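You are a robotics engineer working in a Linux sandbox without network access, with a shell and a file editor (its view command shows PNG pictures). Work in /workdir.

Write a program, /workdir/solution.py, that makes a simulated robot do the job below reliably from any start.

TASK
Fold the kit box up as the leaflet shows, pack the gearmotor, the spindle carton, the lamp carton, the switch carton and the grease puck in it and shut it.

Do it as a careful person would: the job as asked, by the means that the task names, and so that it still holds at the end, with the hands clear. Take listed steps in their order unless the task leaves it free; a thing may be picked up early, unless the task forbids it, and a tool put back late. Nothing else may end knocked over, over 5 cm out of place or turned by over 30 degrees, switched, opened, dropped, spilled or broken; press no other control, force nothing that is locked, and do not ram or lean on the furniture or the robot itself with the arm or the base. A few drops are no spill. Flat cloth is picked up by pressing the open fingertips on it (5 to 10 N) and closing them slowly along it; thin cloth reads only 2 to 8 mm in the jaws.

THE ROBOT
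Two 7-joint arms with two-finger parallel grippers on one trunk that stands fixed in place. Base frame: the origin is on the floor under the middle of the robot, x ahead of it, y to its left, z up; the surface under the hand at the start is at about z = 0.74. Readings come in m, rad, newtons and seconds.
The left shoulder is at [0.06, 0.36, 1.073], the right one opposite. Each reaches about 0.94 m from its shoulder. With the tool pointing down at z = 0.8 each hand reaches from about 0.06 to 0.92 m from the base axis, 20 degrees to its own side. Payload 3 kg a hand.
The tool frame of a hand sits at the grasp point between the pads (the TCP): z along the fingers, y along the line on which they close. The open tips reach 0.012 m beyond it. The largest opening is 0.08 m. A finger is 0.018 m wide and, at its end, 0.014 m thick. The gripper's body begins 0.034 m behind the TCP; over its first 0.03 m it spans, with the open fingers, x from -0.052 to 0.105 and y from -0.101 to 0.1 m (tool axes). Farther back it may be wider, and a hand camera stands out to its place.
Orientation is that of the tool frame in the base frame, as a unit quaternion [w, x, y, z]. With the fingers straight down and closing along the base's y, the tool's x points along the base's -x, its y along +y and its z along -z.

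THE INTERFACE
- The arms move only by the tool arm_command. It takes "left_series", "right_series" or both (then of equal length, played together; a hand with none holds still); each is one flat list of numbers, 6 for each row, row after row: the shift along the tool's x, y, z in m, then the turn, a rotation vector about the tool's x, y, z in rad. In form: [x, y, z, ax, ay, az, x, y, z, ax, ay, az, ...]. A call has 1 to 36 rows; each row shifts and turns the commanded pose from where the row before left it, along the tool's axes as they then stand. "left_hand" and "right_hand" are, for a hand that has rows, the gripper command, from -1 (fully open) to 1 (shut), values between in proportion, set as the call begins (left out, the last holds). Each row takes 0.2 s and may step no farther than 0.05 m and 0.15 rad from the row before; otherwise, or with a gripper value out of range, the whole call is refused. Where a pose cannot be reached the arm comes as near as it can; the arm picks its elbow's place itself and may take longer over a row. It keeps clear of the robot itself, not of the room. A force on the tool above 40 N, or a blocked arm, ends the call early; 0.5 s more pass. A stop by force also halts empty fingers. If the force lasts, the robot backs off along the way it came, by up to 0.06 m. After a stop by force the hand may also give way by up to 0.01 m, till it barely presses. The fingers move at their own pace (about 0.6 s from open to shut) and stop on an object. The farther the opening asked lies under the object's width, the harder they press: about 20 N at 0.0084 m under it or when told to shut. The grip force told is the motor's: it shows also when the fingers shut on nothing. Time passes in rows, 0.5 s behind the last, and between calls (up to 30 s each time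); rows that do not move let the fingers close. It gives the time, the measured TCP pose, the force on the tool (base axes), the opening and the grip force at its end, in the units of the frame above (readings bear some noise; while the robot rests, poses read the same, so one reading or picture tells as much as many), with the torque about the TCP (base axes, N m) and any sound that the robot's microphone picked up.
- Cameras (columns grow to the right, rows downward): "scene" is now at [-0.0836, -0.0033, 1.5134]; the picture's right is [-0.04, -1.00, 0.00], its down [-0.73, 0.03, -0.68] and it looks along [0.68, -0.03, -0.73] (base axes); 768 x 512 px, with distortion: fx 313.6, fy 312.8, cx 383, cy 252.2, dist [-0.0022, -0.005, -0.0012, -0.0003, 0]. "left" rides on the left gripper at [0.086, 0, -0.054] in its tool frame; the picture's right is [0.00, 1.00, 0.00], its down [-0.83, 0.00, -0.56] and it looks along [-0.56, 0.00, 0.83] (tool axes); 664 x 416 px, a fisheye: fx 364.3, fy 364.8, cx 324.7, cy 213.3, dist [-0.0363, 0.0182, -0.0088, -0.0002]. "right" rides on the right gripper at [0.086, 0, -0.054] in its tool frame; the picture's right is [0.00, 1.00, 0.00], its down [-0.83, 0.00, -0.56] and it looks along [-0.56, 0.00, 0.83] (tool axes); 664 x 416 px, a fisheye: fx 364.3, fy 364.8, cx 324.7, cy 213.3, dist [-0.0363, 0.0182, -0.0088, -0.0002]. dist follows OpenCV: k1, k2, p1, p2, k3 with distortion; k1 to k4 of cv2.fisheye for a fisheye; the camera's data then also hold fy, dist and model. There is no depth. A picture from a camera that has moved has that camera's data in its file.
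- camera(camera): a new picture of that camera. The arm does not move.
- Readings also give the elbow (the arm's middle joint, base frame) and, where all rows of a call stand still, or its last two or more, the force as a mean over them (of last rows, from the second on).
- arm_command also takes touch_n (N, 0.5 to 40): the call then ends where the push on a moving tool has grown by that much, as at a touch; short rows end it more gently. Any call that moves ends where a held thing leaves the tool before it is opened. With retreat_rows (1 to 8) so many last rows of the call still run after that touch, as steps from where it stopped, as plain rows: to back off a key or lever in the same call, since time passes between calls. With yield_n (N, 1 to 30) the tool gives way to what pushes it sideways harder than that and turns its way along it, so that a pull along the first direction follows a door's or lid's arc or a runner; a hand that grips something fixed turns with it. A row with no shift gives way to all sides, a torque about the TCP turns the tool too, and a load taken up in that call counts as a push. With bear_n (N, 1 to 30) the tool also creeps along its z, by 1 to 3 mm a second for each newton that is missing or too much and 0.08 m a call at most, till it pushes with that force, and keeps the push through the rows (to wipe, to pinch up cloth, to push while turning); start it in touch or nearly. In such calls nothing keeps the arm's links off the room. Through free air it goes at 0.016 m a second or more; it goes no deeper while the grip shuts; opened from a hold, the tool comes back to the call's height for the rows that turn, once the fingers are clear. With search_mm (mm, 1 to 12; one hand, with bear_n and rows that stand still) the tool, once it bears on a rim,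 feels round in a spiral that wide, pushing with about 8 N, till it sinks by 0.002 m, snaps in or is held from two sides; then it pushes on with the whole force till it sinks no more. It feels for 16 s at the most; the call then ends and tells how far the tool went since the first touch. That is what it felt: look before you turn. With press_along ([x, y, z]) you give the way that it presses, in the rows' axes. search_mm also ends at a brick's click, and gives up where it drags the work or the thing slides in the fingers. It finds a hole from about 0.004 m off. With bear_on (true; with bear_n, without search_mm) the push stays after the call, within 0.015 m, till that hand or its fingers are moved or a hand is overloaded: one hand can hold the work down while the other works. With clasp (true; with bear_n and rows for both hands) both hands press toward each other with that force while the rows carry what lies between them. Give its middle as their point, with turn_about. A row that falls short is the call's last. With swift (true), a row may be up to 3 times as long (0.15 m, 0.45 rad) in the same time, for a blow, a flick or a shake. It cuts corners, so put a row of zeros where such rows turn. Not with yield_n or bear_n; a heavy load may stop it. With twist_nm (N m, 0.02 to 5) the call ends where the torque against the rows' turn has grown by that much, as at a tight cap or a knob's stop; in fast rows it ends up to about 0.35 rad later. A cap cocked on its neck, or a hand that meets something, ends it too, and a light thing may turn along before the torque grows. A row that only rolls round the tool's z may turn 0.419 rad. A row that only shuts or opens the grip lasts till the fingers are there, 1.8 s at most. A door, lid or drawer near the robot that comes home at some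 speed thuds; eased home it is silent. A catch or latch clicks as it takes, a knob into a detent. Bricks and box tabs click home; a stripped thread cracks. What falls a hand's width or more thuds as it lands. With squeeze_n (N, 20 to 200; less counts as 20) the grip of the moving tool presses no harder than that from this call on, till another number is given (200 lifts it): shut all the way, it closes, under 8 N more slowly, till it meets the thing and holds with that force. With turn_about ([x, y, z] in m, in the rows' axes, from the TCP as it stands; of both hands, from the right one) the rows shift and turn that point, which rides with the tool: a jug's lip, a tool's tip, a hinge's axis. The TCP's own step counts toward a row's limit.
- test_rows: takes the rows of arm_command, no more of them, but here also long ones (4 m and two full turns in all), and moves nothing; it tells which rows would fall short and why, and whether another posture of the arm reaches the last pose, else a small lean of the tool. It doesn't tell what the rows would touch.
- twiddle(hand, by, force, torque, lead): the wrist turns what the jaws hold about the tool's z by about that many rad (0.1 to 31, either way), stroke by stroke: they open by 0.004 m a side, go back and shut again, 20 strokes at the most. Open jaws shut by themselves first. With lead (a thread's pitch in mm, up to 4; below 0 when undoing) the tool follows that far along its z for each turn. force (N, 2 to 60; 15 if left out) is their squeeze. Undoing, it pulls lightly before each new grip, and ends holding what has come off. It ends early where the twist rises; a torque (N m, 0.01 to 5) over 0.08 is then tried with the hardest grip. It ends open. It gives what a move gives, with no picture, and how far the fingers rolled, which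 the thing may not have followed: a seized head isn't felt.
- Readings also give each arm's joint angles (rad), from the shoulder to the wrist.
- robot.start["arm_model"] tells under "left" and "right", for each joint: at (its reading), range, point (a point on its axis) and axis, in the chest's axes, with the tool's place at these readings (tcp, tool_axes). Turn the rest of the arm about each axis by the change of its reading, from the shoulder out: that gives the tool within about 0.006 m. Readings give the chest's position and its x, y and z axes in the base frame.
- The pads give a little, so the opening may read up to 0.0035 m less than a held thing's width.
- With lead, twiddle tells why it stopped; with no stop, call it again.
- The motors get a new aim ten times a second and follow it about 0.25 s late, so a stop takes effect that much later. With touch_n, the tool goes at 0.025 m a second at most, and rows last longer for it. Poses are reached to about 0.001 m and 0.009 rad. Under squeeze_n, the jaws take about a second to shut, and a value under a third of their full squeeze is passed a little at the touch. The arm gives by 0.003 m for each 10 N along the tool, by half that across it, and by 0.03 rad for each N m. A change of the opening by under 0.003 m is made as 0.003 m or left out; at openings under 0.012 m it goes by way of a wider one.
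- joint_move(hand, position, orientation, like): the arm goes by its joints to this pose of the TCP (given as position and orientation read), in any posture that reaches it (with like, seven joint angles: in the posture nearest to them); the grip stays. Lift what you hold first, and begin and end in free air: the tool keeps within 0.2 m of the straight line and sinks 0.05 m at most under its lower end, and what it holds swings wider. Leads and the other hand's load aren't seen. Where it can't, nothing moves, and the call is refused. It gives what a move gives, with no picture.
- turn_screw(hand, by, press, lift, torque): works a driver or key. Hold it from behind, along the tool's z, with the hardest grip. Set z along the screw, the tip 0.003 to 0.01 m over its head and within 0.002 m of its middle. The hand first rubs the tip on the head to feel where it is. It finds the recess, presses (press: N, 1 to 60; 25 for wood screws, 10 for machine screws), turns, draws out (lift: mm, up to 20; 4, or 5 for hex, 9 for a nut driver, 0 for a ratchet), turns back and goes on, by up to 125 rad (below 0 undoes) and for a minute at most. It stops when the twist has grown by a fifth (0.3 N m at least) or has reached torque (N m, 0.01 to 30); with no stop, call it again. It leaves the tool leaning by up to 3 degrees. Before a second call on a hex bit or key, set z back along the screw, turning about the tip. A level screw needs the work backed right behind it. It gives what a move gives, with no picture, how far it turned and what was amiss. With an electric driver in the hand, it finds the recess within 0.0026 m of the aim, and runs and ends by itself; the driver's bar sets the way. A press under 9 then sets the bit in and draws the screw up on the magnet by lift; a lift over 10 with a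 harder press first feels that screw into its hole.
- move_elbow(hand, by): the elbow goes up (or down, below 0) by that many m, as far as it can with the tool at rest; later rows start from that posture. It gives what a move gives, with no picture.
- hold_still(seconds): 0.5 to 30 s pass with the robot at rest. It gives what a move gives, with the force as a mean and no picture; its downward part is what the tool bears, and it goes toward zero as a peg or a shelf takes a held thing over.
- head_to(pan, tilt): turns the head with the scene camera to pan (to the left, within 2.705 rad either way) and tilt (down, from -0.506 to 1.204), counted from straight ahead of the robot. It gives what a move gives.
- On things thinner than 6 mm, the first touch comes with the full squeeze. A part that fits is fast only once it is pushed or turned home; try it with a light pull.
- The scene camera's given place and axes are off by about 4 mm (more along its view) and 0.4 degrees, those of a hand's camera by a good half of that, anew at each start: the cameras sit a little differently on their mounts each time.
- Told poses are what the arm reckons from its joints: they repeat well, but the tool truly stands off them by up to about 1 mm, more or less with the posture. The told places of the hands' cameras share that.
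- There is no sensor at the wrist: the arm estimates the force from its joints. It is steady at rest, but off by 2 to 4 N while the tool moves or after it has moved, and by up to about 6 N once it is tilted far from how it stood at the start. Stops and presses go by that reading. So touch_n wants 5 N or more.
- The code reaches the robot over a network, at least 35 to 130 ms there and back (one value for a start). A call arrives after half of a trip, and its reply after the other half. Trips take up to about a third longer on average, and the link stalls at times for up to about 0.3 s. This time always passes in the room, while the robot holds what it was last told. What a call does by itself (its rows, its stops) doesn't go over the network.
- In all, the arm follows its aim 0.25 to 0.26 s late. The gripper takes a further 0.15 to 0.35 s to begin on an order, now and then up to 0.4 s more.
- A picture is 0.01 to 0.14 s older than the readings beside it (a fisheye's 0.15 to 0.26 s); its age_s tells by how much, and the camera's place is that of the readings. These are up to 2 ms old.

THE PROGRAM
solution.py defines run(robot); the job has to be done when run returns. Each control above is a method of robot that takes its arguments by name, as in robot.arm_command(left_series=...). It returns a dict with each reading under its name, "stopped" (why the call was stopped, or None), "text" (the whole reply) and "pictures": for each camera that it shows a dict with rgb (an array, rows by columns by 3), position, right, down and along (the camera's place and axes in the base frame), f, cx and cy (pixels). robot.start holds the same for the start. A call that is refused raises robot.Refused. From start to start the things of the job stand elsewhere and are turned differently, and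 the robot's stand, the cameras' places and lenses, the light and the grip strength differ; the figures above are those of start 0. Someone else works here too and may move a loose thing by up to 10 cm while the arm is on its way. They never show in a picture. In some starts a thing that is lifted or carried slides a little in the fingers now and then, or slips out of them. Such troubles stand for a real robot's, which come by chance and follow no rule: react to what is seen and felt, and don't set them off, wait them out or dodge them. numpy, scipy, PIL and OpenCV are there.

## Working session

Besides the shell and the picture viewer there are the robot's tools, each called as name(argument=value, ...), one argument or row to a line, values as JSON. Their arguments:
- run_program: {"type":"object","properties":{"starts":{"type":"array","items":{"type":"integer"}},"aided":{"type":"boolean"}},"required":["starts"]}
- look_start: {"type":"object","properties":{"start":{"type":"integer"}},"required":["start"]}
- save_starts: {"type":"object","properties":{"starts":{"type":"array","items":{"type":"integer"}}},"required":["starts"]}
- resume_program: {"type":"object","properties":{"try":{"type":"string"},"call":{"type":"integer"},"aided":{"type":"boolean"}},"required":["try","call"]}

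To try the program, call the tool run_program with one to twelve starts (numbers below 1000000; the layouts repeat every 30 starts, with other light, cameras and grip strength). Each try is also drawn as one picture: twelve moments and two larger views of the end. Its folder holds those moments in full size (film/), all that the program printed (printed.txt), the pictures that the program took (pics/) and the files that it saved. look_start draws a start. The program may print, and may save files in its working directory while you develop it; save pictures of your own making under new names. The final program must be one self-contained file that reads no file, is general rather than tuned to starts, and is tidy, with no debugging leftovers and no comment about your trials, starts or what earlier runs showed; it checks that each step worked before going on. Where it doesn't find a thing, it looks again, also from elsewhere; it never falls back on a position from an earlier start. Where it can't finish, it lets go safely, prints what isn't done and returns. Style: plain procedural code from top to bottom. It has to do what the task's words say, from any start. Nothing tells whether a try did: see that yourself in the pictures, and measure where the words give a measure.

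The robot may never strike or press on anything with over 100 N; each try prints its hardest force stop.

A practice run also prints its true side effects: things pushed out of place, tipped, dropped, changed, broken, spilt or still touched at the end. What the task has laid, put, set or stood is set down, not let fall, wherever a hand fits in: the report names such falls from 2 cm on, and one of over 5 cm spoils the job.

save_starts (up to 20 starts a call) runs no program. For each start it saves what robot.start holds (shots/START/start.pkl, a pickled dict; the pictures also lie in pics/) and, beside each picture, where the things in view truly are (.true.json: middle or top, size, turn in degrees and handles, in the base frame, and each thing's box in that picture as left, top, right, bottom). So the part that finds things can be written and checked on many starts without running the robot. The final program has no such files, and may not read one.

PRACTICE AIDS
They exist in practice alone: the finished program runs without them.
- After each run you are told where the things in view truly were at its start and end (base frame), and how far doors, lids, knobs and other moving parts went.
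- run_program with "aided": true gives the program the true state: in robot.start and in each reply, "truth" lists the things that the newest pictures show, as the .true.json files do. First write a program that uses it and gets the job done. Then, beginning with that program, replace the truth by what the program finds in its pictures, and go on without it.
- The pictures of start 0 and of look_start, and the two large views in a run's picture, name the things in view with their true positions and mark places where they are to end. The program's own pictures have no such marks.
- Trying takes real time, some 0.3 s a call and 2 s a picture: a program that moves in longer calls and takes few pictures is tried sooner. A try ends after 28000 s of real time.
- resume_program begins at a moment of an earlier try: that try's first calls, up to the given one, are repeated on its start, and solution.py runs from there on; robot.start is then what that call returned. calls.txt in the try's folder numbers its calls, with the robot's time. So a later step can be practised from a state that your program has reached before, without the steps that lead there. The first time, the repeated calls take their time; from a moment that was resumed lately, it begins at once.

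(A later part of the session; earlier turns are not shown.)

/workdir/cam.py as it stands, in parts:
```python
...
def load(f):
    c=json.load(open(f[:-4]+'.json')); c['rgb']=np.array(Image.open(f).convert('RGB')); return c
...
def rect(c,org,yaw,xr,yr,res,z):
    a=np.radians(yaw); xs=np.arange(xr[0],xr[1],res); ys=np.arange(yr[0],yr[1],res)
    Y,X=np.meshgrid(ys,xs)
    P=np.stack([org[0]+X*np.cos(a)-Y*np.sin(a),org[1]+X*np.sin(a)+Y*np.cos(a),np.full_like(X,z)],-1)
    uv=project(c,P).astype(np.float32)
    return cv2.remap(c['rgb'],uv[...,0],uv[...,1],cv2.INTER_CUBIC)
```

```bash
cd /workdir && cat cam.py mont.py tab.py geo.py; python3 tab.py
```

```text
import numpy as np, json, cv2
from PIL import Image
def load(f):
    c=json.load(open(f[:-4]+'.json')); c['rgb']=np.array(Image.open(f).convert('RGB')); return c
def project(c,P):
    P=np.asarray(P,float); d=P-np.array(c['position'])
    x=d@np.array(c['right']);y=d@np.array(c['down']);z=d@np.array(c['along'])
    k=c['dist']
    if c['model']=='fisheye':
        r=np.hypot(x,y)+1e-12; t=np.arctan2(r,z); t2=t*t
        td=t*(1+t2*(k[0]+t2*(k[1]+t2*(k[2]+t2*k[3])))); td=np.where(t>1.3,10,td)
        u=x/r*td;v=y/r*td
    else:
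        x=x/z;y=y/z;r2=x*x+y*y;g=1+r2*(k[0]+r2*(k[1]+r2*k[4]))
        u=x*g+2*k[2]*x*y+k[3]*(r2+2*x*x); v=y*g+k[2]*(r2+2*y*y)+2*k[3]*x*y
    return np.stack([u*c['f']+c['cx'],v*c['fy']+c['cy']],-1)
def rect(c,org,yaw,xr,yr,res,z):
    a=np.radians(yaw); xs=np.arange(xr[0],xr[1],res); ys=np.arange(yr[0],yr[1],res)
    Y,X=np.meshgrid(ys,xs)
    P=np.stack([org[0]+X*np.cos(a)-Y*np.sin(a),org[1]+X*np.sin(a)+Y*np.cos(a),np.full_like(X,z)],-1)
    uv=project(c,P).astype(np.float32)
    return cv2.remap(c['rgb'],uv[...,0],uv[...,1],cv2.INTER_CUBIC)
import sys
from PIL import Image, ImageDraw
def mont(files,out,cols=3,scale=1.0,crop=None,labels=None):
    ims=[Image.open(f).convert('RGB') for f in files]
    if crop: ims=[i.crop(crop) for i in ims]
    ims=[i.resize((int(i.width*scale),int(i.height*scale)),Image.LANCZOS) for i in ims]
    w=max(i.width for i in ims);h=max(i.height for i in ims)
    rows=(len(ims)+cols-1)//cols
    M=Image.new('RGB',(w*cols,h*rows))
    for k,i in enumerate(ims):
        d=ImageDraw.Draw(i); d.text((3,3),(labels[k] if labels else files[k][-28:]),fill=(255,0,0))
        M.paste(i,((k%cols)*w,(k//cols)*h))
    M.save(out)
if __name__=='__main__':
    mont(sys.argv[4:],sys.argv[1],int(sys.argv[2]),float(sys.argv[3]))
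import json,glob,pickle,numpy as np
for s in range(30):
    T={}
    for c in ('scene','left','right'):
        try:
            for t in json.load(open(f'shots/{s}/pics/000_{c}.true.json'))['things']: T[t['name']]=t
        except Exception as e: print(e)
    b=T.get('kit box')
    d=pickle.load(open(f'shots/{s}/start.pkl','rb'))
    print(s,'box',b['centre'],b['size'],b['yaw'],T.get('kit box inside',{}).get('size'), 'leaf',T.get('leaflet',{}).get('centre'),T.get('leaflet',{}).get('size'),T.get('leaflet',{}).get('yaw'),d['chest position'])
    print('    ',' | '.join(f"{n[:4]} {T[n]['centre'][:2]} {T[n]['size']} {T[n]['yaw']}" for n in ('gearmotor','spindle carton','lamp carton','switch carton','grease puck') if n in T))
    print('    other', [n for n in T if not n.startswith('kit box') and n not in ('gearmotor','spindle carton','lamp carton','switch carton','grease puck','leaflet')])
import json,numpy as np,collections
acc=collections.defaultdict(list)
for s in range(30):
    T={}
    for c in ('scene','left','right'):
        for t in json.load(open(f'shots/{s}/pics/000_{c}.true.json'))['things']: T[t['name']]=t
    b=T['kit box']; a=np.radians(b['yaw']); R=np.array([[np.cos(a),-np.sin(a),0],[np.sin(a),np.cos(a),0],[0,0,1]]); c=np.array(b['centre']); c[2]=0.74
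    for n,t in T.items():
        if 'pivot' in t:
            acc[n].append(np.r_[R.T@(t['centre']-c),R.T@(t['pivot']-c),R.T@t['axis'],R.T@(np.array(t['handles'][0])-c) if 'handles' in t else [0,0,0]])
        if n=='kit box inside': acc[n].append(np.r_[R.T@(t['top']-c),np.zeros(9)])
np.set_printoptions(precision=1,suppress=True,linewidth=200)
for n,v in sorted(acc.items()):
    m=np.mean(v,0); print(f'{n:26s}',len(v),'c',m[:3]*1e3,'piv',m[3:6]*1e3,'ax',m[6:9],'h',m[9:]*1e3)
0 box [0.569, -0.083, 0.741] [0.193, 0.203, 0.003] -26.0 [0.166, 0.166] leaf None None None [0.0001, -0.0001, 1.073]
     gear [0.513, 0.371] [0.066, 0.05, 0.033] 122.0 | spin [0.825, -0.374] [0.054, 0.054, 0.034] -79.0 | lamp [0.492, -0.538] [0.068, 0.032, 0.032] -132.0 | swit [0.437, -0.423] [0.054, 0.034, 0.022] -100.0 | grea [0.609, 0.35] [0.042, 0.042, 0.03] -113.0
    other []
1 box [0.57, 0.065, 0.741] [0.193, 0.203, 0.003] 155.0 [0.166, 0.166] leaf [0.857, -0.091, 0.873] [0.42, 0.193, 0.265] -97.0 [0.0001, -0.0, 1.073]
     gear [0.682, 0.39] [0.066, 0.05, 0.033] 165.0 | spin [0.436, -0.456] [0.054, 0.054, 0.034] 104.0 | lamp [0.637, -0.529] [0.068, 0.032, 0.032] -74.0 | swit [0.665, -0.318] [0.054, 0.034, 0.022] -136.0 | grea [0.468, 0.345] [0.042, 0.042, 0.03] 71.0
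    other []
2 box [0.596, 0.163, 0.741] [0.193, 0.203, 0.003] 165.0 [0.166, 0.166] leaf None None None [0.0001, -0.0001, 1.0731]
     gear [0.781, 0.442] [0.066, 0.05, 0.033] 65.0 | spin [0.659, -0.345] [0.054, 0.054, 0.034] 154.0 | lamp [0.752, -0.276] [0.068, 0.032, 0.032] 41.0 | swit [0.527, -0.392] [0.054, 0.034, 0.022] -168.0 | grea [0.619, 0.452] [0.042, 0.042, 0.03] 121.0
    other []
3 box [0.565, -0.038, 0.741] [0.193, 0.203, 0.003] -26.0 [0.166, 0.166] leaf None None None [0.0001, -0.0, 1.0728]
     gear [0.664, 0.382] [0.066, 0.05, 0.033] 64.0 | spin [0.631, -0.359] [0.054, 0.054, 0.034] -130.0 | lamp [0.622, -0.486] [0.068, 0.032, 0.032] -170.0 | swit [0.49, -0.403] [0.054, 0.034, 0.022] -97.0 | grea [0.545, 0.388] [0.042, 0.042, 0.03] -75.0
    other []
4 box [0.568, -0.111, 0.741] [0.193, 0.203, 0.003] 3.0 [0.166, 0.166] leaf None None None [0.0001, -0.0001, 1.0729]
     gear [0.458, 0.394] [0.066, 0.05, 0.033] -148.0 | spin [0.526, -0.386] [0.054, 0.054, 0.034] -97.0 | lamp [0.575, -0.473] [0.068, 0.032, 0.032] -122.0 | swit [0.801, -0.406] [0.054, 0.034, 0.022] 125.0 | grea [0.662, 0.34] [0.042, 0.042, 0.03] 50.0
    other []
5 box [0.682, -0.032, 0.741] [0.193, 0.203, 0.003] 16.0 [0.166, 0.166] leaf None None None [0.0, -0.0001, 1.0731]
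     gear [0.684, 0.517] [0.066, 0.05, 0.033] -162.0 | spin [0.633, -0.418] [0.054, 0.054, 0.034] 41.0 | lamp [0.892, -0.376] [0.068, 0.032, 0.032] 3.0 | swit [0.881, -0.207] [0.054, 0.034, 0.022] 156.0 | grea [0.808, 0.323] [0.042, 0.042, 0.03] -97.0
    other []
6 box [0.5, -0.148, 0.741] [0.193, 0.203, 0.003] 14.0 [0.166, 0.166] leaf [0.785, -0.204, 0.873] [0.42, 0.193, 0.265] -96.0 [-0.0001, 0.0002, 1.073]
     gear [0.454, 0.359] [0.066, 0.05, 0.033] -20.0 | spin [0.338, -0.429] [0.054, 0.054, 0.034] -20.0 | lamp [0.443, -0.455] [0.068, 0.032, 0.032] 1.0 | swit [0.65, -0.511] [0.054, 0.034, 0.022] 99.0 | grea [0.549, 0.367] [0.042, 0.042, 0.03] -164.0
    other []
7 box [0.646, -0.087, 0.742] [0.193, 0.203, 0.003] 23.0 [0.166, 0.166] leaf None None None [0.0, 0.0001, 1.0731]
     gear [0.751, 0.361] [0.066, 0.05, 0.033] -119.0 | spin [0.477, -0.292] [0.054, 0.054, 0.034] 12.0 | lamp [0.55, -0.409] [0.068, 0.032, 0.032] -39.0 | swit [0.73, -0.361] [0.054, 0.034, 0.022] -109.0 | grea [0.629, 0.487] [0.042, 0.042, 0.03] -175.0
    other []
8 box [0.558, -0.183, 0.741] [0.193, 0.203, 0.003] -6.0 [0.166, 0.166] leaf None None None [0.0002, -0.0001, 1.0729]
     gear [0.589, 0.426] [0.066, 0.05, 0.033] 13.0 | spin [0.732, -0.545] [0.054, 0.054, 0.034] -160.0 | lamp [0.604, -0.491] [0.068, 0.032, 0.032] -150.0 | swit [0.856, -0.456] [0.054, 0.034, 0.022] 166.0 | grea [0.573, 0.248] [0.042, 0.042, 0.03] 0.0
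    other []
9 box [0.631, 0.027, 0.741] [0.193, 0.203, 0.003] -13.0 [0.166, 0.166] leaf None None None [-0.0001, -0.0, 1.0732]
     gear [0.516, 0.28] [0.066, 0.05, 0.033] 52.0 | spin [0.48, -0.311] [0.054, 0.054, 0.034] -129.0 | lamp [0.814, -0.309] [0.068, 0.032, 0.032] -85.0 | swit [0.587, -0.251] [0.054, 0.034, 0.022] -97.0 | grea [0.475, 0.424] [0.042, 0.042, 0.03] 33.0
    other []
10 box [0.565, -0.005, 0.741] [0.193, 0.203, 0.003] 42.0 [0.166, 0.166] leaf None None None [0.0001, 0.0, 1.0729]
     gear [0.667, 0.472] [0.066, 0.05, 0.033] 174.0 | spin [0.484, -0.301] [0.054, 0.054, 0.034] -146.0 | lamp [0.56, -0.418] [0.068, 0.032, 0.032] -168.0 | swit [0.733, -0.444] [0.054, 0.034, 0.022] 91.0 | grea [0.685, 0.284] [0.042, 0.042, 0.03] -35.0
    other []
11 box [0.689, -0.069, 0.741] [0.193, 0.203, 0.003] 19.0 [0.166, 0.166] leaf None None None [-0.0, -0.0001, 1.0731]
     gear [0.546, 0.35] [0.066, 0.05, 0.033] -126.0 | spin [0.535, -0.38] [0.054, 0.054, 0.034] 107.0 | lamp [0.792, -0.429] [0.068, 0.032, 0.032] 109.0 | swit [0.71, -0.348] [0.054, 0.034, 0.022] 22.0 | grea [0.746, 0.404] [0.042, 0.042, 0.03] 60.0
    other []
12 box [0.676, 0.009, 0.741] [0.193, 0.203, 0.003] -1.0 [0.166, 0.166] leaf None None None [0.0001, 0.0001, 1.073]
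     gear [0.598, 0.456] [0.066, 0.05, 0.033] -113.0 | spin [0.894, -0.302] [0.054, 0.054, 0.034] -16.0 | lamp [0.626, -0.419] [0.068, 0.032, 0.032] -158.0 | swit [0.529, -0.249] [0.054, 0.034, 0.022] 161.0 | grea [0.724, 0.458] [0.042, 0.042, 0.03] -149.0
    other []
13 box [0.666, -0.117, 0.741] [0.193, 0.203, 0.003] 24.0 [0.166, 0.166] leaf None None None [-0.0001, -0.0, 1.073]
     gear [0.585, 0.346] [0.066, 0.05, 0.033] 139.0 | spin [0.653, -0.45] [0.054, 0.054, 0.034] 177.0 | lamp [0.702, -0.516] [0.068, 0.032, 0.032] 179.0 | swit [0.542, -0.385] [0.054, 0.034, 0.022] 110.0 | grea [0.73, 0.21] [0.042, 0.042, 0.03] -46.0
    other []
14 box [0.645, -0.025, 0.741] [0.193, 0.203, 0.003] 52.0 [0.166, 0.166] leaf None None None [0.0001, -0.0002, 1.0731]
     gear [0.484, 0.382] [0.066, 0.05, 0.033] -39.0 | spin [0.532, -0.357] [0.054, 0.054, 0.034] 135.0 | lamp [0.578, -0.263] [0.068, 0.032, 0.032] 164.0 | swit [0.686, -0.427] [0.054, 0.034, 0.022] -173.0 | grea [0.578, 0.374] [0.042, 0.042, 0.03] -36.0
    other []
15 box [0.619, 0.003, 0.741] [0.193, 0.203, 0.003] -24.0 [0.166, 0.166] leaf None None None [0.0, -0.0, 1.0729]
     gear [0.468, 0.226] [0.066, 0.05, 0.033] -160.0 | spin [0.885, -0.2] [0.054, 0.054, 0.034] -65.0 | lamp [0.643, -0.308] [0.068, 0.032, 0.032] 16.0 | swit [0.555, -0.421] [0.054, 0.034, 0.022] -81.0 | grea [0.762, 0.517] [0.042, 0.042, 0.03] -34.0
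    other []
16 box [0.472, -0.198, 0.741] [0.193, 0.203, 0.003] 13.0 [0.166, 0.166] leaf None None None [-0.0, -0.0001, 1.0731]
     gear [0.663, 0.149] [0.066, 0.05, 0.033] 42.0 | spin [0.419, -0.515] [0.054, 0.054, 0.034] 141.0 | lamp [0.357, -0.423] [0.068, 0.032, 0.032] 109.0 | swit [0.6, -0.58] [0.054, 0.034, 0.022] 94.0 | grea [0.652, 0.33] [0.042, 0.042, 0.03] -65.0
    other []
17 box [0.735, -0.054, 0.741] [0.193, 0.203, 0.003] 2.0 [0.166, 0.166] leaf None None None [-0.0001, -0.0, 1.0731]
     gear [0.568, 0.33] [0.066, 0.05, 0.033] 177.0 | spin [0.547, -0.19] [0.054, 0.054, 0.034] -165.0 | lamp [0.637, -0.341] [0.068, 0.032, 0.032] 68.0 | swit [0.789, -0.361] [0.054, 0.034, 0.022] 143.0 | grea [0.537, 0.155] [0.042, 0.042, 0.03] -150.0
    other []
18 box [0.641, -0.073, 0.741] [0.193, 0.203, 0.003] 12.0 [0.166, 0.166] leaf None None None [0.0001, 0.0, 1.073]
     gear [0.655, 0.422] [0.066, 0.05, 0.033] -25.0 | spin [0.581, -0.417] [0.054, 0.054, 0.034] -36.0 | lamp [0.936, -0.29] [0.068, 0.032, 0.032] -91.0 | swit [0.839, -0.357] [0.054, 0.034, 0.022] 134.0 | grea [0.8, 0.424] [0.042, 0.042, 0.03] 74.0
    other []
19 box [0.557, -0.003, 0.741] [0.193, 0.203, 0.003] -24.0 [0.166, 0.166] leaf None None None [0.0001, -0.0001, 1.0731]
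     gear [0.457, 0.377] [0.066, 0.05, 0.033] -105.0 | spin [0.45, -0.373] [0.054, 0.054, 0.034] -55.0 | lamp [0.627, -0.324] [0.068, 0.032, 0.032] 37.0 | swit [0.453, -0.256] [0.054, 0.034, 0.022] -155.0 | grea [0.739, 0.405] [0.042, 0.042, 0.03] 137.0
    other []
20 box [0.493, -0.102, 0.741] [0.193, 0.203, 0.003] 10.0 [0.166, 0.166] leaf None None None [0.0, 0.0, 1.0729]
     gear [0.466, 0.393] [0.066, 0.05, 0.033] 37.0 | spin [0.717, -0.513] [0.054, 0.054, 0.034] 175.0 | lamp [0.402, -0.385] [0.068, 0.032, 0.032] -45.0 | swit [0.7, -0.306] [0.054, 0.034, 0.022] -112.0 | grea [0.58, 0.424] [0.042, 0.042, 0.03] 45.0
    other []
21 box [0.58, 0.054, 0.741] [0.193, 0.203, 0.003] -22.0 [0.166, 0.166] leaf None None None [0.0, -0.0002, 1.0729]
     gear [0.463, 0.318] [0.066, 0.05, 0.033] -94.0 | spin [0.493, -0.187] [0.054, 0.054, 0.034] -93.0 | lamp [0.517, -0.283] [0.068, 0.032, 0.032] -141.0 | swit [0.611, -0.326] [0.054, 0.034, 0.022] 143.0 | grea [0.531, 0.453] [0.042, 0.042, 0.03] -6.0
    other []
22 box [0.662, -0.103, 0.741] [0.193, 0.203, 0.003] 7.0 [0.166, 0.166] leaf None None None [-0.0001, -0.0, 1.073]
     gear [0.651, 0.501] [0.066, 0.05, 0.033] -75.0 | spin [0.478, -0.25] [0.054, 0.054, 0.034] 168.0 | lamp [0.819, -0.354] [0.068, 0.032, 0.032] -165.0 | swit [0.708, -0.413] [0.054, 0.034, 0.022] 73.0 | grea [0.501, 0.292] [0.042, 0.042, 0.03] 6.0
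    other []
23 box [0.6, -0.057, 0.741] [0.193, 0.203, 0.003] -9.0 [0.166, 0.166] leaf None None None [-0.0, -0.0, 1.073]
     gear [0.423, 0.182] [0.066, 0.05, 0.033] 96.0 | spin [0.478, -0.347] [0.054, 0.054, 0.034] 82.0 | lamp [0.595, -0.347] [0.068, 0.032, 0.032] 78.0 | swit [0.559, -0.427] [0.054, 0.034, 0.022] -10.0 | grea [0.724, 0.372] [0.042, 0.042, 0.03] -168.0
    other []
24 box [0.528, -0.038, 0.741] [0.193, 0.203, 0.003] 15.0 [0.166, 0.166] leaf None None None [0.0001, -0.0002, 1.073]
     gear [0.399, 0.391] [0.066, 0.05, 0.033] -67.0 | spin [0.581, -0.391] [0.054, 0.054, 0.034] 77.0 | lamp [0.425, -0.29] [0.068, 0.032, 0.032] 136.0 | swit [0.446, -0.423] [0.054, 0.034, 0.022] 41.0 | grea [0.696, 0.256] [0.042, 0.042, 0.03] -133.0
    other []
25 box [0.693, 0.053, 0.741] [0.193, 0.203, 0.003] 180.0 [0.166, 0.166] leaf None None None [-0.0, 0.0, 1.0728]
     gear [0.468, 0.292] [0.066, 0.05, 0.033] -91.0 | spin [0.449, -0.322] [0.054, 0.054, 0.034] 46.0 | lamp [0.559, -0.359] [0.068, 0.032, 0.032] 97.0 | swit [0.454, -0.501] [0.054, 0.034, 0.022] -120.0 | grea [0.551, 0.336] [0.042, 0.042, 0.03] -110.0
    other []
26 box [0.505, -0.073, 0.741] [0.193, 0.203, 0.003] 11.0 [0.166, 0.166] leaf None None None [0.0, -0.0001, 1.0729]
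     gear [0.406, 0.353] [0.066, 0.05, 0.033] -148.0 | spin [0.352, -0.31] [0.054, 0.054, 0.034] -11.0 | lamp [0.451, -0.342] [0.068, 0.032, 0.032] -112.0 | swit [0.393, -0.444] [0.054, 0.034, 0.022] -110.0 | grea [0.32, 0.389] [0.042, 0.042, 0.03] -149.0
    other []
27 box [0.613, -0.106, 0.741] [0.193, 0.203, 0.003] -4.0 [0.166, 0.166] leaf [0.886, 0.094, 0.873] [0.42, 0.193, 0.265] -88.0 [0.0001, 0.0001, 1.073]
     gear [0.456, 0.437] [0.066, 0.05, 0.033] 84.0 | spin [0.712, -0.495] [0.054, 0.054, 0.034] -154.0 | lamp [0.426, -0.272] [0.068, 0.032, 0.032] 98.0 | swit [0.585, -0.404] [0.054, 0.034, 0.022] 153.0 | grea [0.456, 0.233] [0.042, 0.042, 0.03] -47.0
    other []
28 box [0.58, 0.03, 0.741] [0.193, 0.203, 0.003] 24.0 [0.166, 0.166] leaf None None None [0.0001, -0.0001, 1.0729]
     gear [0.631, 0.572] [0.066, 0.05, 0.033] 158.0 | spin [0.601, -0.291] [0.054, 0.054, 0.034] -104.0 | lamp [0.734, -0.274] [0.068, 0.032, 0.032] 124.0 | swit [0.497, -0.436] [0.054, 0.034, 0.022] -33.0 | grea [0.824, 0.378] [0.042, 0.042, 0.03] 159.0
    other []
29 box [0.512, -0.147, 0.741] [0.193, 0.203, 0.003] -18.0 [0.166, 0.166] leaf None None None [-0.0, -0.0001, 1.073]
     gear [0.425, 0.28] [0.066, 0.05, 0.033] 83.0 | spin [0.555, -0.59] [0.054, 0.054, 0.034] 141.0 | lamp [0.417, -0.402] [0.068, 0.032, 0.032] -89.0 | swit [0.573, -0.462] [0.054, 0.034, 0.022] -117.0 | grea [0.703, 0.255] [0.042, 0.042, 0.03] 72.0
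    other []
```

View /workdir/start0/pics/000_scene.png

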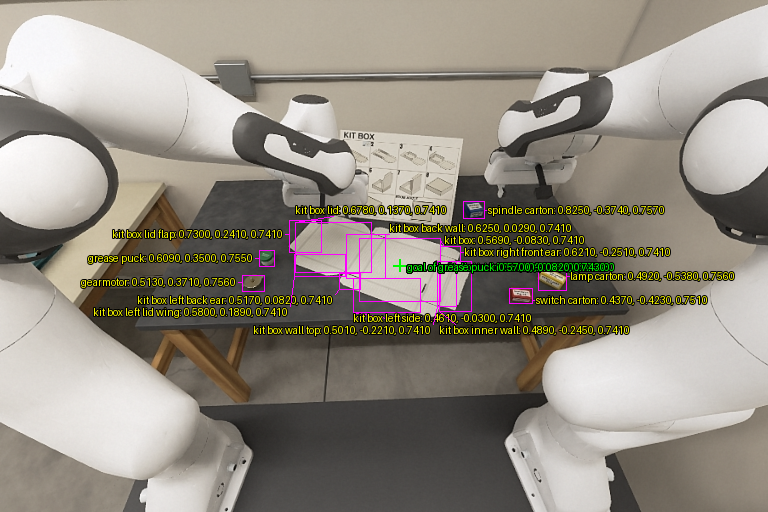

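```bash
cd /workdir && ls -la v runs runs/018_start4 runs/018_start4/pics pics start0 start0/pics | head -120; cat shots/1/pics/000_scene.true.json | head -c 3500
```

```text
pics:
total 8
drwxr-xr-x 2 agent agent 4096 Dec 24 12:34 .
drwxr-xr-x 7 agent agent 4096 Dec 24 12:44 ..

runs:
total 76
drwxr-xr-x 19 agent agent 4096 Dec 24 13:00 .
drwxr-xr-x  7 agent agent 4096 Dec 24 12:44 ..
drwxr-xr-x  3 agent agent 4096 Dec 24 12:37 002_start1
drwxr-xr-x  4 agent agent 4096 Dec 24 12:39 004_start1
drwxr-xr-x  4 agent agent 4096 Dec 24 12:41 005_start4
drwxr-xr-x  4 agent agent 4096 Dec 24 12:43 006_start4
drwxr-xr-x  4 agent agent 4096 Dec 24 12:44 007_start4
drwxr-xr-x  4 agent agent 4096 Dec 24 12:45 008_start4
drwxr-xr-x  4 agent agent 4096 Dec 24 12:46 009_start4
drwxr-xr-x  4 agent agent 4096 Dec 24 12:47 010_start4
drwxr-xr-x  4 agent agent 4096 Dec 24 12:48 011_start4
drwxr-xr-x  4 agent agent 4096 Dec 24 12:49 012_start4
drwxr-xr-x  4 agent agent 4096 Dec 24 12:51 013_start4
drwxr-xr-x  4 agent agent 4096 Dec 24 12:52 014_start4
drwxr-xr-x  4 agent agent 4096 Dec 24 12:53 015_start4
drwxr-xr-x  4 agent agent 4096 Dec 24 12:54 016_start4
drwxr-xr-x  4 agent agent 4096 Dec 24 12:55 017_start4
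drwxr-xr-x  4 agent agent 4096 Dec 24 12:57 018_start4
drwxr-xr-x  4 agent agent 4096 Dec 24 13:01 019_start4

runs/018_start4:
total 4512
drwxr-xr-x  4 agent agent    4096 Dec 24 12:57 .
drwxr-xr-x 19 agent agent    4096 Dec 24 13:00 ..
-rw-r--r--  1 agent agent     279 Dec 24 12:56 b10.json
-rw-r--r--  1 agent agent  324818 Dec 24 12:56 b10.png
-rw-r--r--  1 agent agent     277 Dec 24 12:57 b15.json
-rw-r--r--  1 agent agent  323407 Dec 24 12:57 b15.png
-rw-r--r--  1 agent agent     279 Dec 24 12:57 b20.json
-rw-r--r--  1 agent agent  324302 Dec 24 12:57 b20.png
-rw-r--r--  1 agent agent     277 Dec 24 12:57 b30.json
-rw-r--r--  1 agent agent  327411 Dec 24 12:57 b30.png
-rw-r--r--  1 agent agent     279 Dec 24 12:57 b40.json
-rw-r--r--  1 agent agent  330483 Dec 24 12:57 b40.png
-rw-r--r--  1 agent agent     279 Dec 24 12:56 b5.json
-rw-r--r--  1 agent agent  323537 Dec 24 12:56 b5.png
-rw-r--r--  1 agent agent     279 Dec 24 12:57 b50.json
-rw-r--r--  1 agent agent  329048 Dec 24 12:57 b50.png
-rw-r--r--  1 agent agent     278 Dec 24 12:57 c.json
-rw-r--r--  1 agent agent  328919 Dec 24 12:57 c.png
-rw-r--r--  1 agent agent     279 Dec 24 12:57 c2.json
-rw-r--r--  1 agent agent  329435 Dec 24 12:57 c2.png
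-rw-r--r--  1 agent agent     443 Jan  1  1970 calls.txt
drwxr-xr-x  2 agent agent    4096 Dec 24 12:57 film
-rw-r--r--  1 agent agent 1158275 Jan  1  1970 film.png
-rw-r--r--  1 agent agent    2698 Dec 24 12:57 log.txt
drwxr-xr-x  2 agent agent    4096 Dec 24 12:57 pics
-rw-r--r--  1 agent agent       0 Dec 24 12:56 printed.txt
-rw-r--r--  1 agent agent     286 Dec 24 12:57 s.json
-rw-r--r--  1 agent agent  426779 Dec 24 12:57 s.png
-rw-r--r--  1 agent agent    4984 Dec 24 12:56 solution.py

runs/018_start4/pics:
total 4792
drwxr-xr-x 2 agent agent   4096 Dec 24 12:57 .
drwxr-xr-x 4 agent agent   4096 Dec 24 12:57 ..
-rw-r--r-- 1 agent agent    272 Jan  1  1970 000_left.json
-rw-r--r-- 1 agent agent 370391 Jan  1  1970 000_left.png
-rw-r--r-- 1 agent agent    275 Jan  1  1970 000_right.json
-rw-r--r-- 1 agent agent 365498 Jan  1  1970 000_right.png
-rw-r--r-- 1 agent agent    280 Jan  1  1970 000_scene.json
-rw-r--r-- 1 agent agent 455692 Jan  1  1970 000_scene.png
-rw-r--r-- 1 agent agent    279 Jan  1  1970 007_right.json
-rw-r--r-- 1 agent agent 349175 Jan  1  1970 007_right.png
-rw-r--r-- 1 agent agent    279 Jan  1  1970 010_right.json
-rw-r--r-- 1 agent agent 350484 Jan  1  1970 010_right.png
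-rw-r--r-- 1 agent agent    277 Jan  1  1970 012_right.json
-rw-r--r-- 1 agent agent 349348 Jan  1  1970 012_right.png
-rw-r--r-- 1 agent agent    279 Jan  1  1970 014_right.json
-rw-r--r-- 1 agent agent 349706 Jan  1  1970 014_right.png
-rw-r--r-- 1 agent agent    277 Jan  1  1970 016_right.json
-rw-r--r-- 1 agent agent 352800 Jan  1  1970 016_right.png
-rw-r--r-- 1 agent agent    279 Jan  1  1970 019_right.json
-rw-r--r-- 1 agent agent 355788 Jan  1  1970 019_right.png
-rw-r--r-- 1 agent agent    279 Jan  1  1970 021_right.json
-rw-r--r-- 1 agent agent 354207 Jan  1  1970 021_right.png
-rw-r--r-- 1 agent agent    278 Jan  1  1970 023_right.json
-rw-r--r-- 1 agent agent 354423 Jan  1  1970 023_right.png
-rw-r--r-- 1 agent agent    279 Jan  1  1970 026_right.json
-rw-r--r-- 1 agent agent 355088 Jan  1  1970 026_right.png
-rw-r--r-- 1 agent agent    284 Jan  1  1970 027_scene.json
-rw-r--r-- 1 agent agent 451678 Jan  1  1970 027_scene.png

start0:
total 12
drwxr-xr-x 3 agent agent 4096 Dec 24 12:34 .
drwxr-xr-x 7 agent agent 4096 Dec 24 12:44 ..
drwxr-xr-x 2 agent agent 4096 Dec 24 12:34 pics

start0/pics:
total 1256
drwxr-xr-x 2 agent agent   4096 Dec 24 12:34 .
drwxr-xr-x 3 agent agent   4096 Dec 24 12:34 ..
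-rw-r--r-- 1 agent agent    272 Jan  1  1970 000_left.json
-rw-r--r-- 1 agent agent 360489 Jan  1  1970 000_left.png
-rw-r--r-- 1 agent agent    274 Jan  1  1970 000_right.json
-rw-r--r-- 1 agent agent 391406 Jan  1  1970 000_right.png
-rw-r--r-- 1 agent agent    281 Jan  1  1970 000_scene.json
-rw-r--r-- 1 agent agent 504196 Jan  1  1970 000_scene.png

v:
total 4192
drwxr-xr-x 2 agent agent    4096 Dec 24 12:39 .
drwxr-xr-x 7 agent agent    4096 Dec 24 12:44 ..
-rw-r--r-- 1 agent agent 1123242 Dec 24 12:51 a.png
-rw-r--r-- 1 agent agent 1923362 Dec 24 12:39 b.png
-rw-r--r-- 1 agent agent  406795 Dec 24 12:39 r003_right.png
-rw-r--r-- 1 agent agent  411472 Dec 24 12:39 r010_right.png
-rw-r--r-- 1 agent agent  409515 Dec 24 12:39 r013_right.png
{"time_s": 0.0, "things": [{"name": "kit box", "centre": [0.57, 0.065, 0.741], "size": [0.193, 0.203, 0.003], "yaw": 155.0, "tilt": 0, "foot_top_z": [0.74, 0.743], "box": [270, 216, 376, 294]}, {"name": "gearmotor", "centre": [0.682, 0.39, 0.756], "size": [0.066, 0.05, 0.033], "yaw": 165.0, "tilt": 0, "foot_top_z": [0.74, 0.773], "box": [188, 214, 210, 235]}, {"name": "kit box inside", "top": [0.57, 0.063, 0.743], "size": [0.166, 0.166], "yaw": 155.0}, {"name": "spindle carton", "centre": [0.436, -0.456, 0.757], "size": [0.054, 0.054, 0.034], "yaw": 104.0, "tilt": 0, "foot_top_z": [0.74, 0.774], "box": [530, 260, 567, 291]}, {"name": "lamp carton", "centre": [0.637, -0.529, 0.756], "size": [0.068, 0.032, 0.032], "yaw": -74.0, "tilt": 0, "foot_top_z": [0.74, 0.772], "box": [531, 202, 563, 225]}, {"name": "switch carton", "centre": [0.665, -0.318, 0.751], "size": [0.054, 0.034, 0.022], "yaw": -136.0, "tilt": 0, "foot_top_z": [0.74, 0.762], "box": [455, 202, 480, 224]}, {"name": "grease puck", "centre": [0.468, 0.345, 0.755], "size":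 [0.042, 0.042, 0.03], "yaw": 71.0, "tilt": 0, "foot_top_z": [0.74, 0.77], "box": [189, 280, 211, 301]}, {"name": "kit box left lid wing", "centre": [0.566, -0.208, 0.741], "handles": [[0.574, -0.224, 0.741]], "moves": "turns", "axis": [-0.42, -0.91, 0.0], "pivot": [0.551, -0.198, 0.741], "now": 0.0, "shut_open": [90.0, 0.0], "box": [396, 235, 466, 259]}, {"name": "kit box lid flap", "centre": [0.418, -0.264, 0.741], "handles": [[0.413, -0.276, 0.741]], "moves": "turns", "axis": [-0.91, 0.42, 0.0], "pivot": [0.427, -0.246, 0.741], "now": 0.0, "shut_open": [90.0, 0.0], "box": [453, 261, 483, 321]}, {"name": "kit box left back ear", "centre": [0.627, -0.1, 0.741], "handles": [[0.61, -0.114, 0.741]], "moves": "turns", "axis": [-0.91, 0.42, 0.0], "pivot": [0.639, -0.075, 0.741], "now": 0.0, "shut_open": [90.0, 0.0], "box": [376, 222, 401, 239]}, {"name": "kit box lid", "centre": [0.467, -0.159, 0.741], "moves": "turns", "axis": [-0.91, 0.42, 0.0], "pivot": [0.508, -0.071, 0.741], "now": 0.0, "shut_open": [90.0, 0.0], "box": [369, 241, 469, 322]}, {"name": "kit box right side", "centre": [0.461, 0.115, 0.741], "moves": "turns", "axis": [0.42, 0.91, 0.0], "pivot": [0.483, 0.105, 0.741], "now": 0.0, "shut_open": [90.0, 0.0], "box": [260, 270, 347, 310]}, {"name": "kit box right front ear", "centre": [0.514, 0.231, 0.741], "handles": [[0.528, 0.25, 0.741]], "moves": "turns", "axis": [0.91, -0.42, 0.0], "pivot": [0.501, 0.205, 0.741], "now": -0.0, "shut_open": [90.0, 0.0], "box": [241, 265, 270, 285]}, {"name": "leaflet", "centre": [0.857, -0.091, 0.873], "size": [0.42, 0.193, 0.265], "yaw": -97.0, "tilt": 0, "foot_top_z": [0.74, 1.005], "box": [299, 79, 455, 198]}, {"name": "kit box front wall", "centre": [0.623, 0.179, 0.741], "moves": "turns", "axis": [0.91, -0.42, 0.0], "pivot":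 [0.613, 0.157, 0.741], "now": -0.0, "shut_open": [90.0, 0.0], "box": [252, 211, 306, 270]}, {"name": "kit box right back ear", "centre": [0.408, 0.001, 0.741], "handles": [[0.404, -0.019, 0.741]], "moves": "turns", "axis": [-0.91, 0.42, 0.0], "pivot": [0.419, 0.026, 0.741], "now": 0.0, "shut_open": [90.0, 0.0], "box": [340, 294, 370, 314]}]}
```

```bash
cd /workdir && ls runs/002_start1 runs/004_start1 runs/004_start1/pics; python3 -c "
from PIL import Image
print(Image.open('v/b.png').size, Image.open('v/a.png').size)"; cat runs/018_start4/log.txt; cat runs/019_start4/log.txt
```

```text
runs/002_start1:
pics

runs/004_start1:
calls.txt
film
film.png
pics
printed.txt
solution.py

runs/004_start1/pics:
000_left.json
000_left.png
000_right.json
000_right.png
000_scene.json
000_scene.png
003_right.json
003_right.png
006_right.json
006_right.png
008_right.json
008_right.png
010_right.json
010_right.png
013_right.json
013_right.png
015_right.json
015_right.png
018_right.json
018_right.png
019_scene.json
019_scene.png
(1195, 1496) (1560, 800)
[1]  t=3.2 l: p=[40.1  0.  99.4] err=[ 0.1  0.  -0.6] a=0.2 F=[ 0.8  0.7 -0.7] w=79.9/0.1 r: p=[-175.     0.4  100. ] err=[-0.   0.4  0. ] a=0.3 F=[1.1 0.7 3.4] w=0.0/28.9 
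[2]  t=6.7 l: p=[30.2 -0.3 24.7] err=[ 0.2 -0.3 -0.3] a=0.1 F=[-0.2  1.5 -1. ] w=79.9/0.0 r: p=[-164.9   -0.4   22. ] err=[ 0.1 -0.4  0. ] a=0.4 F=[ 0.3 -0.2  2. ] w=0.0/28.7 
[3] hold t=8.7 l: p=[30.8 -0.8 17.4] err=[ 0.8 -0.8 12.4] a=0.2 F=[-8.4  9.3 26.5] w=79.9/0.1 r: p=[-162.2    0.3   13.5] err=[-0.2  0.3  0.7] a=0.4 F=[ 0.5 -0.   1.8] w=0.0/28.9 
[4] push t=10.3 l: p=[34.4 -1.8 17.3] err=[ 4.4 -1.8 12.3] a=0.7 F=[ 1.5  1.9 21.6] w=79.9/0.1 r: p=[-152.7   -0.1   13.5] err=[-4.7 -0.1  0.7] a=0.7 F=[-12.8  -0.4   5.9] w=0.0/28.7 
[5] th5 t=11.4 l: p=[34.5 -1.8 17.3] err=[ 4.5 -1.8 12.3] a=0.7 F=[ 1.4  2.  21.8] w=79.9/0.1 r: p=[-152.6   -0.2   15.4] err=[-4.8 -0.2 -1.6] a=0.7 F=[-9.1 -0.9  0.3] w=0.0/28.3 
[6] pic right b5: LS=3 box [ 3.9 -1.2  1. ] yaw 3.0 tilt 0
[7] th10 t=12.8 l: p=[34.6 -1.8 17.3] err=[ 4.6 -1.8 12.3] a=0.7 F=[ 2.   2.  21.3] w=79.9/0.1 r: p=[-151.5   -0.3   19.3] err=[-4.3 -0.3 -1.8] a=0.7 F=[-8.9 -0.6  0. ] w=0.0/28.8 
[8] pic right b10: LS=7 box [ 3.9 -1.2  1. ] yaw 3.0 tilt 0
[9] th15 t=14.2 l: p=[34.9 -1.8 17.3] err=[ 4.9 -1.8 12.3] a=0.7 F=[ 2.4  1.7 21.6] w=79.9/0.1 r: p=[-150.8   -0.2   22.7] err=[-4.5 -0.2 -2.5] a=0.7 F=[-9.3  1.1 -2.2] w=0.0/29.4 
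[10] pic right b15: LS=12 box [ 3.9 -1.2  1. ] yaw 3.0 tilt 0
[11] th20 t=15.8 l: p=[34.8 -1.8 17.4] err=[ 4.8 -1.8 12.4] a=0.8 F=[ 2.7  1.4 21.1] w=79.9/0.0 r: p=[-149.9   -0.4   26.6] err=[-4.8 -0.4 -2.6] a=0.7 F=[-10.    1.3  -2.4] w=0.0/28.3 
[12] pic right b20: LS=16 box [ 3.9 -1.2  1. ] yaw 3.0 tilt 0
[13] th30 t=17.4 l: p=[35.  -1.8 17.4] err=[ 5.  -1.8 12.4] a=0.8 F=[ 3.4  1.  20.7] w=79.9/0.0 r: p=[-145.8   -0.5   35.4] err=[-4.3 -0.5 -1.4] a=0.7 F=[-12.    0.4  -0.9] w=0.0/28.2 
[14] pic right b30: LS=28 box [ 4.9 -1.3  1. ] yaw 3.0 tilt 0
[15] th40 t=19.0 l: p=[35.1 -1.8 17.4] err=[ 5.1 -1.8 12.4] a=0.8 F=[ 3.5  1.  20.5] w=79.9/0.1 r: p=[-141.2   -0.4   42.7] err=[-4.4 -0.4 -1. ] a=0.7 F=[-10.   -2.1   3.4] w=0.0/28.3 
[16] pic right b40: LS=38 box [ 4.9 -1.3  1. ] yaw 3.0 tilt 0
[17] th50 t=20.5 l: p=[35.1 -1.8 17.4] err=[ 5.1 -1.8 12.4] a=0.8 F=[ 3.6  0.7 20.5] w=79.9/0.0 r: p=[-133.4   -0.4   50.3] err=[-2.6 -0.4  0.7] a=0.5 F=[-9.3 -0.   4.1] w=0.0/28.8 
[18] pic right b50: LS=52 box [ 4.9 -1.3  1. ] yaw 3.0 tilt 0
[19]  t=23.1 r: p=[-165.1    0.2   37.6] err=[-0.1  0.2 -0.2] a=0.4 F=[0.8 1.5 0.7] w=0.0/28.3 
[20] pic right c: LS=22 box [ 4.9 -1.3  1. ] yaw 3.0 tilt 0
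[21] pic right c2: LS=22 box [ 4.9 -1.3  1. ] yaw 3.0 tilt 0
[22] pic scene s: LS=22 box [ 4.9 -1.3  1. ] yaw 3.0 tilt 0
[1]  t=35.6 l: p=[25.2  1.6 27.3] err=[ -4.8   1.6 -12.7] a=0.7 F=[-1.2 -0.1 -1.1] w=79.9/0.0 r: p=[-170.    -0.8   89.5] err=[ 0.  -0.8 -0.5] a=0.2 F=[ 0.3  0.8 -1. ] w=0.0/28.7 
[2]  t=39.0 l: p=[45.  46.4 17.9] err=[ -5.    1.4 -12.1] a=0.7 F=[-0.2 -0.2 -0.2] w=79.9/0.1 r: p=[-169.   -40.    90.3] err=[ 1.  -0.   0.3] a=0.3 F=[-0.6  2.4  2. ] w=0.0/28.9 
[3] hold t=40.5 l: p=[47.8 44.9 17.6] err=[-2.2 -0.1  8.6] a=0.6 F=[-1.6  1.4  4.9] w=79.9/0.1 r: p=[-169.1  -40.7   65.8] err=[ 0.9 -0.7 40.8] a=0.5 F=[ 2.3 -1.   2.6] w=0.0/29.1 STOP stopped in row 4 (left hand): the force on the tool passed its limit at 46 N (the readings 
[4] up t=46.1 r: p=[-117.   -40.7   51.2] err=[-1.6 -0.7  0.2] a=0.4 F=[-2.  -0.9 -2.2] w=0.0/28.4 
[5] pic right a: LS=48, BW=0, RS=2 box [19.1  2.   5. ] yaw 6.0 tilt 2
[6] th90 t=47.7 r: p=[-109.9  -40.2   52. ] err=[-1.7 -0.2  0.1] a=0.4 F=[-2.2 -0.3  0.4] w=0.0/29.1 
[7] pic right b90: LS=55, RS=2 box [22.2  2.8  4. ] yaw 6.0 tilt 1
[8] back t=49.9 r: p=[-135.3  -39.7   43.2] err=[-0.3  0.3  1.2] a=0.2 F=[0.9 0.7 0.7] w=0.0/28.4 
[9] pic right c90: LS=26, RS=1 box [22.2  2.8  1. ] yaw 6.0 tilt 0
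[10] th105 t=52.4 r: p=[-97.3 -39.6  51.8] err=[-0.1  0.4  1. ] a=0.3 F=[2.2 0.6 1.5] w=0.0/28.6 
[11] pic right b105: LS=26, RS=1 box [21.2  2.9  1. ] yaw 6.0 tilt 0
[12] back t=55.2 r: p=[-135.4  -38.9   43. ] err=[-0.4  1.1  1. ] a=0.2 F=[ 2.2  0.5 -0.1] w=0.0/28.1 
[13] pic right c105: LS=26, RS=1 box [21.2  2.9  1. ] yaw 6.0 tilt 0
[14] th120 t=58.4 r: p=[-87.1 -39.7  47.4] err=[-0.2  0.3  0.4] a=0.4 F=[-0.8  0.8  0. ] w=0.0/28.4 
[15] pic right b120: LS=26, RS=1 box [21.2  2.9  1. ] yaw 6.0 tilt 0
[16] back t=61.8 r: p=[-134.9  -39.6   43.2] err=[0.1 0.4 1.2] a=0.2 F=[4.  0.4 1.1] w=0.0/28.6 
[17] pic right c120: LS=26, RS=1 box [21.2  2.9  1. ] yaw 6.0 tilt 0
[18] th135 t=65.6 r: p=[-78.3 -39.4  41.6] err=[-0.3  0.6  1. ] a=0.3 F=[-0.3  0.2  2.2] w=0.0/28.6 
[19] pic right b135: LS=26, RS=1 box [21.2  2.9  1. ] yaw 6.0 tilt 0
[20] back t=69.6 r: p=[-135.7  -39.2   42.6] err=[-0.7  0.8  0.6] a=0.2 F=[0.4 0.1 1.5] w=0.0/28.2 
[21] pic right c135: LS=26, RS=1 box [21.2  2.9  1. ] yaw 6.0 tilt 0
```

View /workdir/v/b.png

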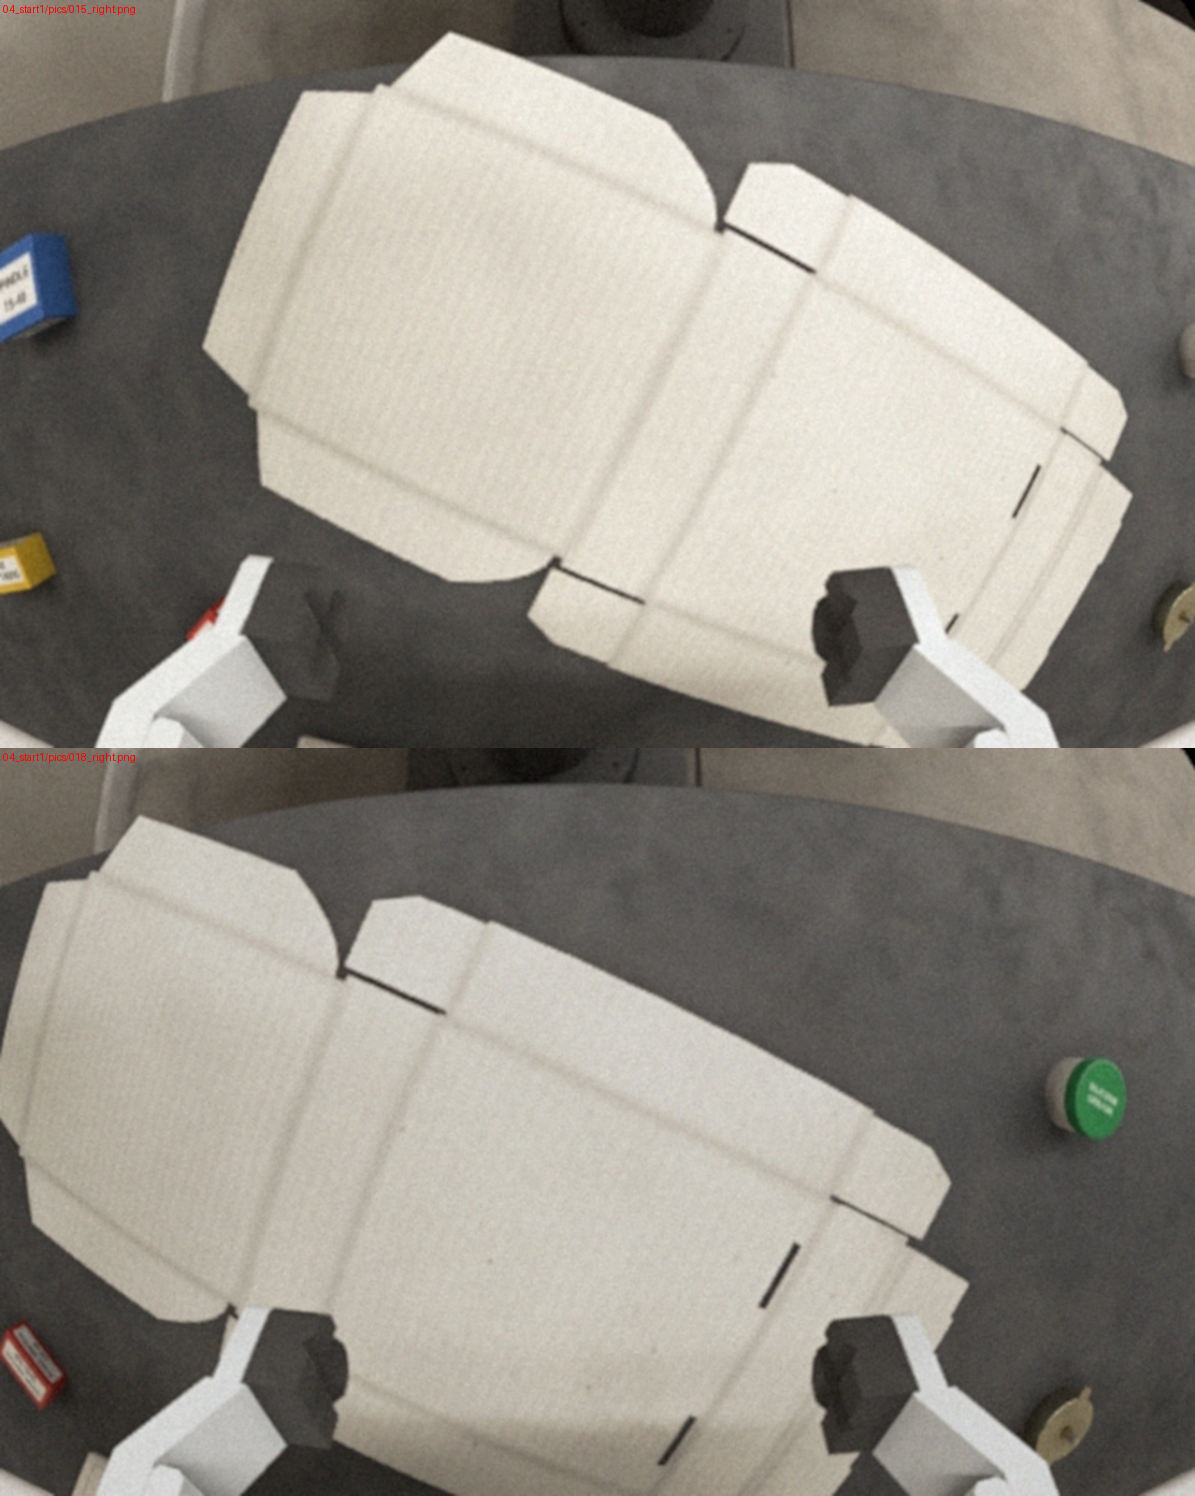

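```bash
cd /workdir && python3 mont.py v/a.png 2 1.0 runs/004_start1/pics/003_right.png runs/004_start1/pics/006_right.png runs/004_start1/pics/008_right.png runs/004_start1/pics/010_right.png
```

```text
(no output)
```

View /workdir/v/a.png

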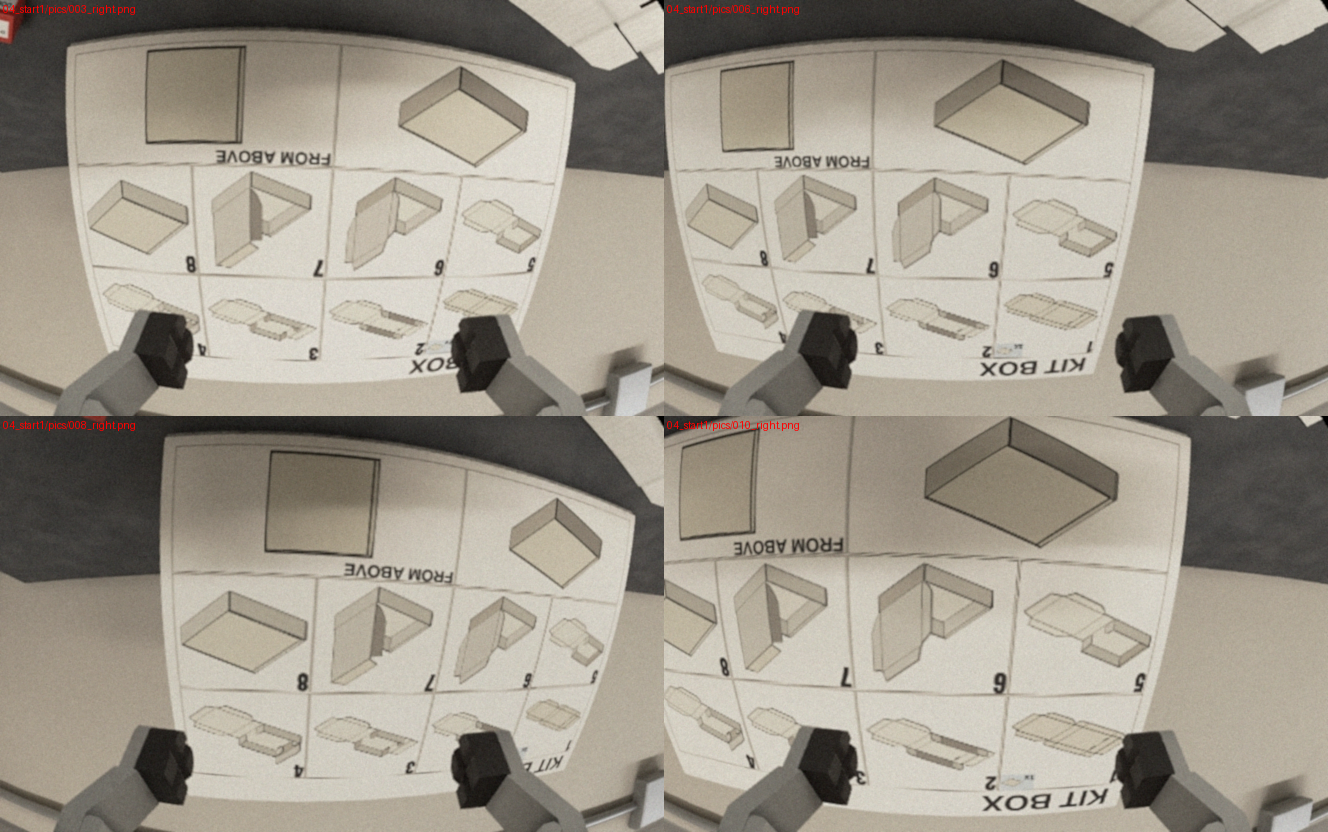

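```bash
cd /workdir && cat > t2.py <<'E'
from cam import *
from PIL import Image,ImageDraw
ims=[]
for s in range(30):
    c=load(f'shots/{s}/pics/000_scene.png')
    im=rect(c,(0,0),0,(0.2,1.2),(-0.8,0.8),0.005,0.74)[::-1,::-1]
    im=Image.fromarray(im.copy()); d=ImageDraw.Draw(im); d.text((2,2),str(s),fill=(255,0,0))
    ims.append(np.array(im))
M=np.vstack([np.hstack(ims[i*5:i*5+5]) for i in range(6)])
Image.fromarray(M).save('v/a.png'); print(M.shape)
E
python3 t2.py
```

```text
(1200, 1600, 3)
```

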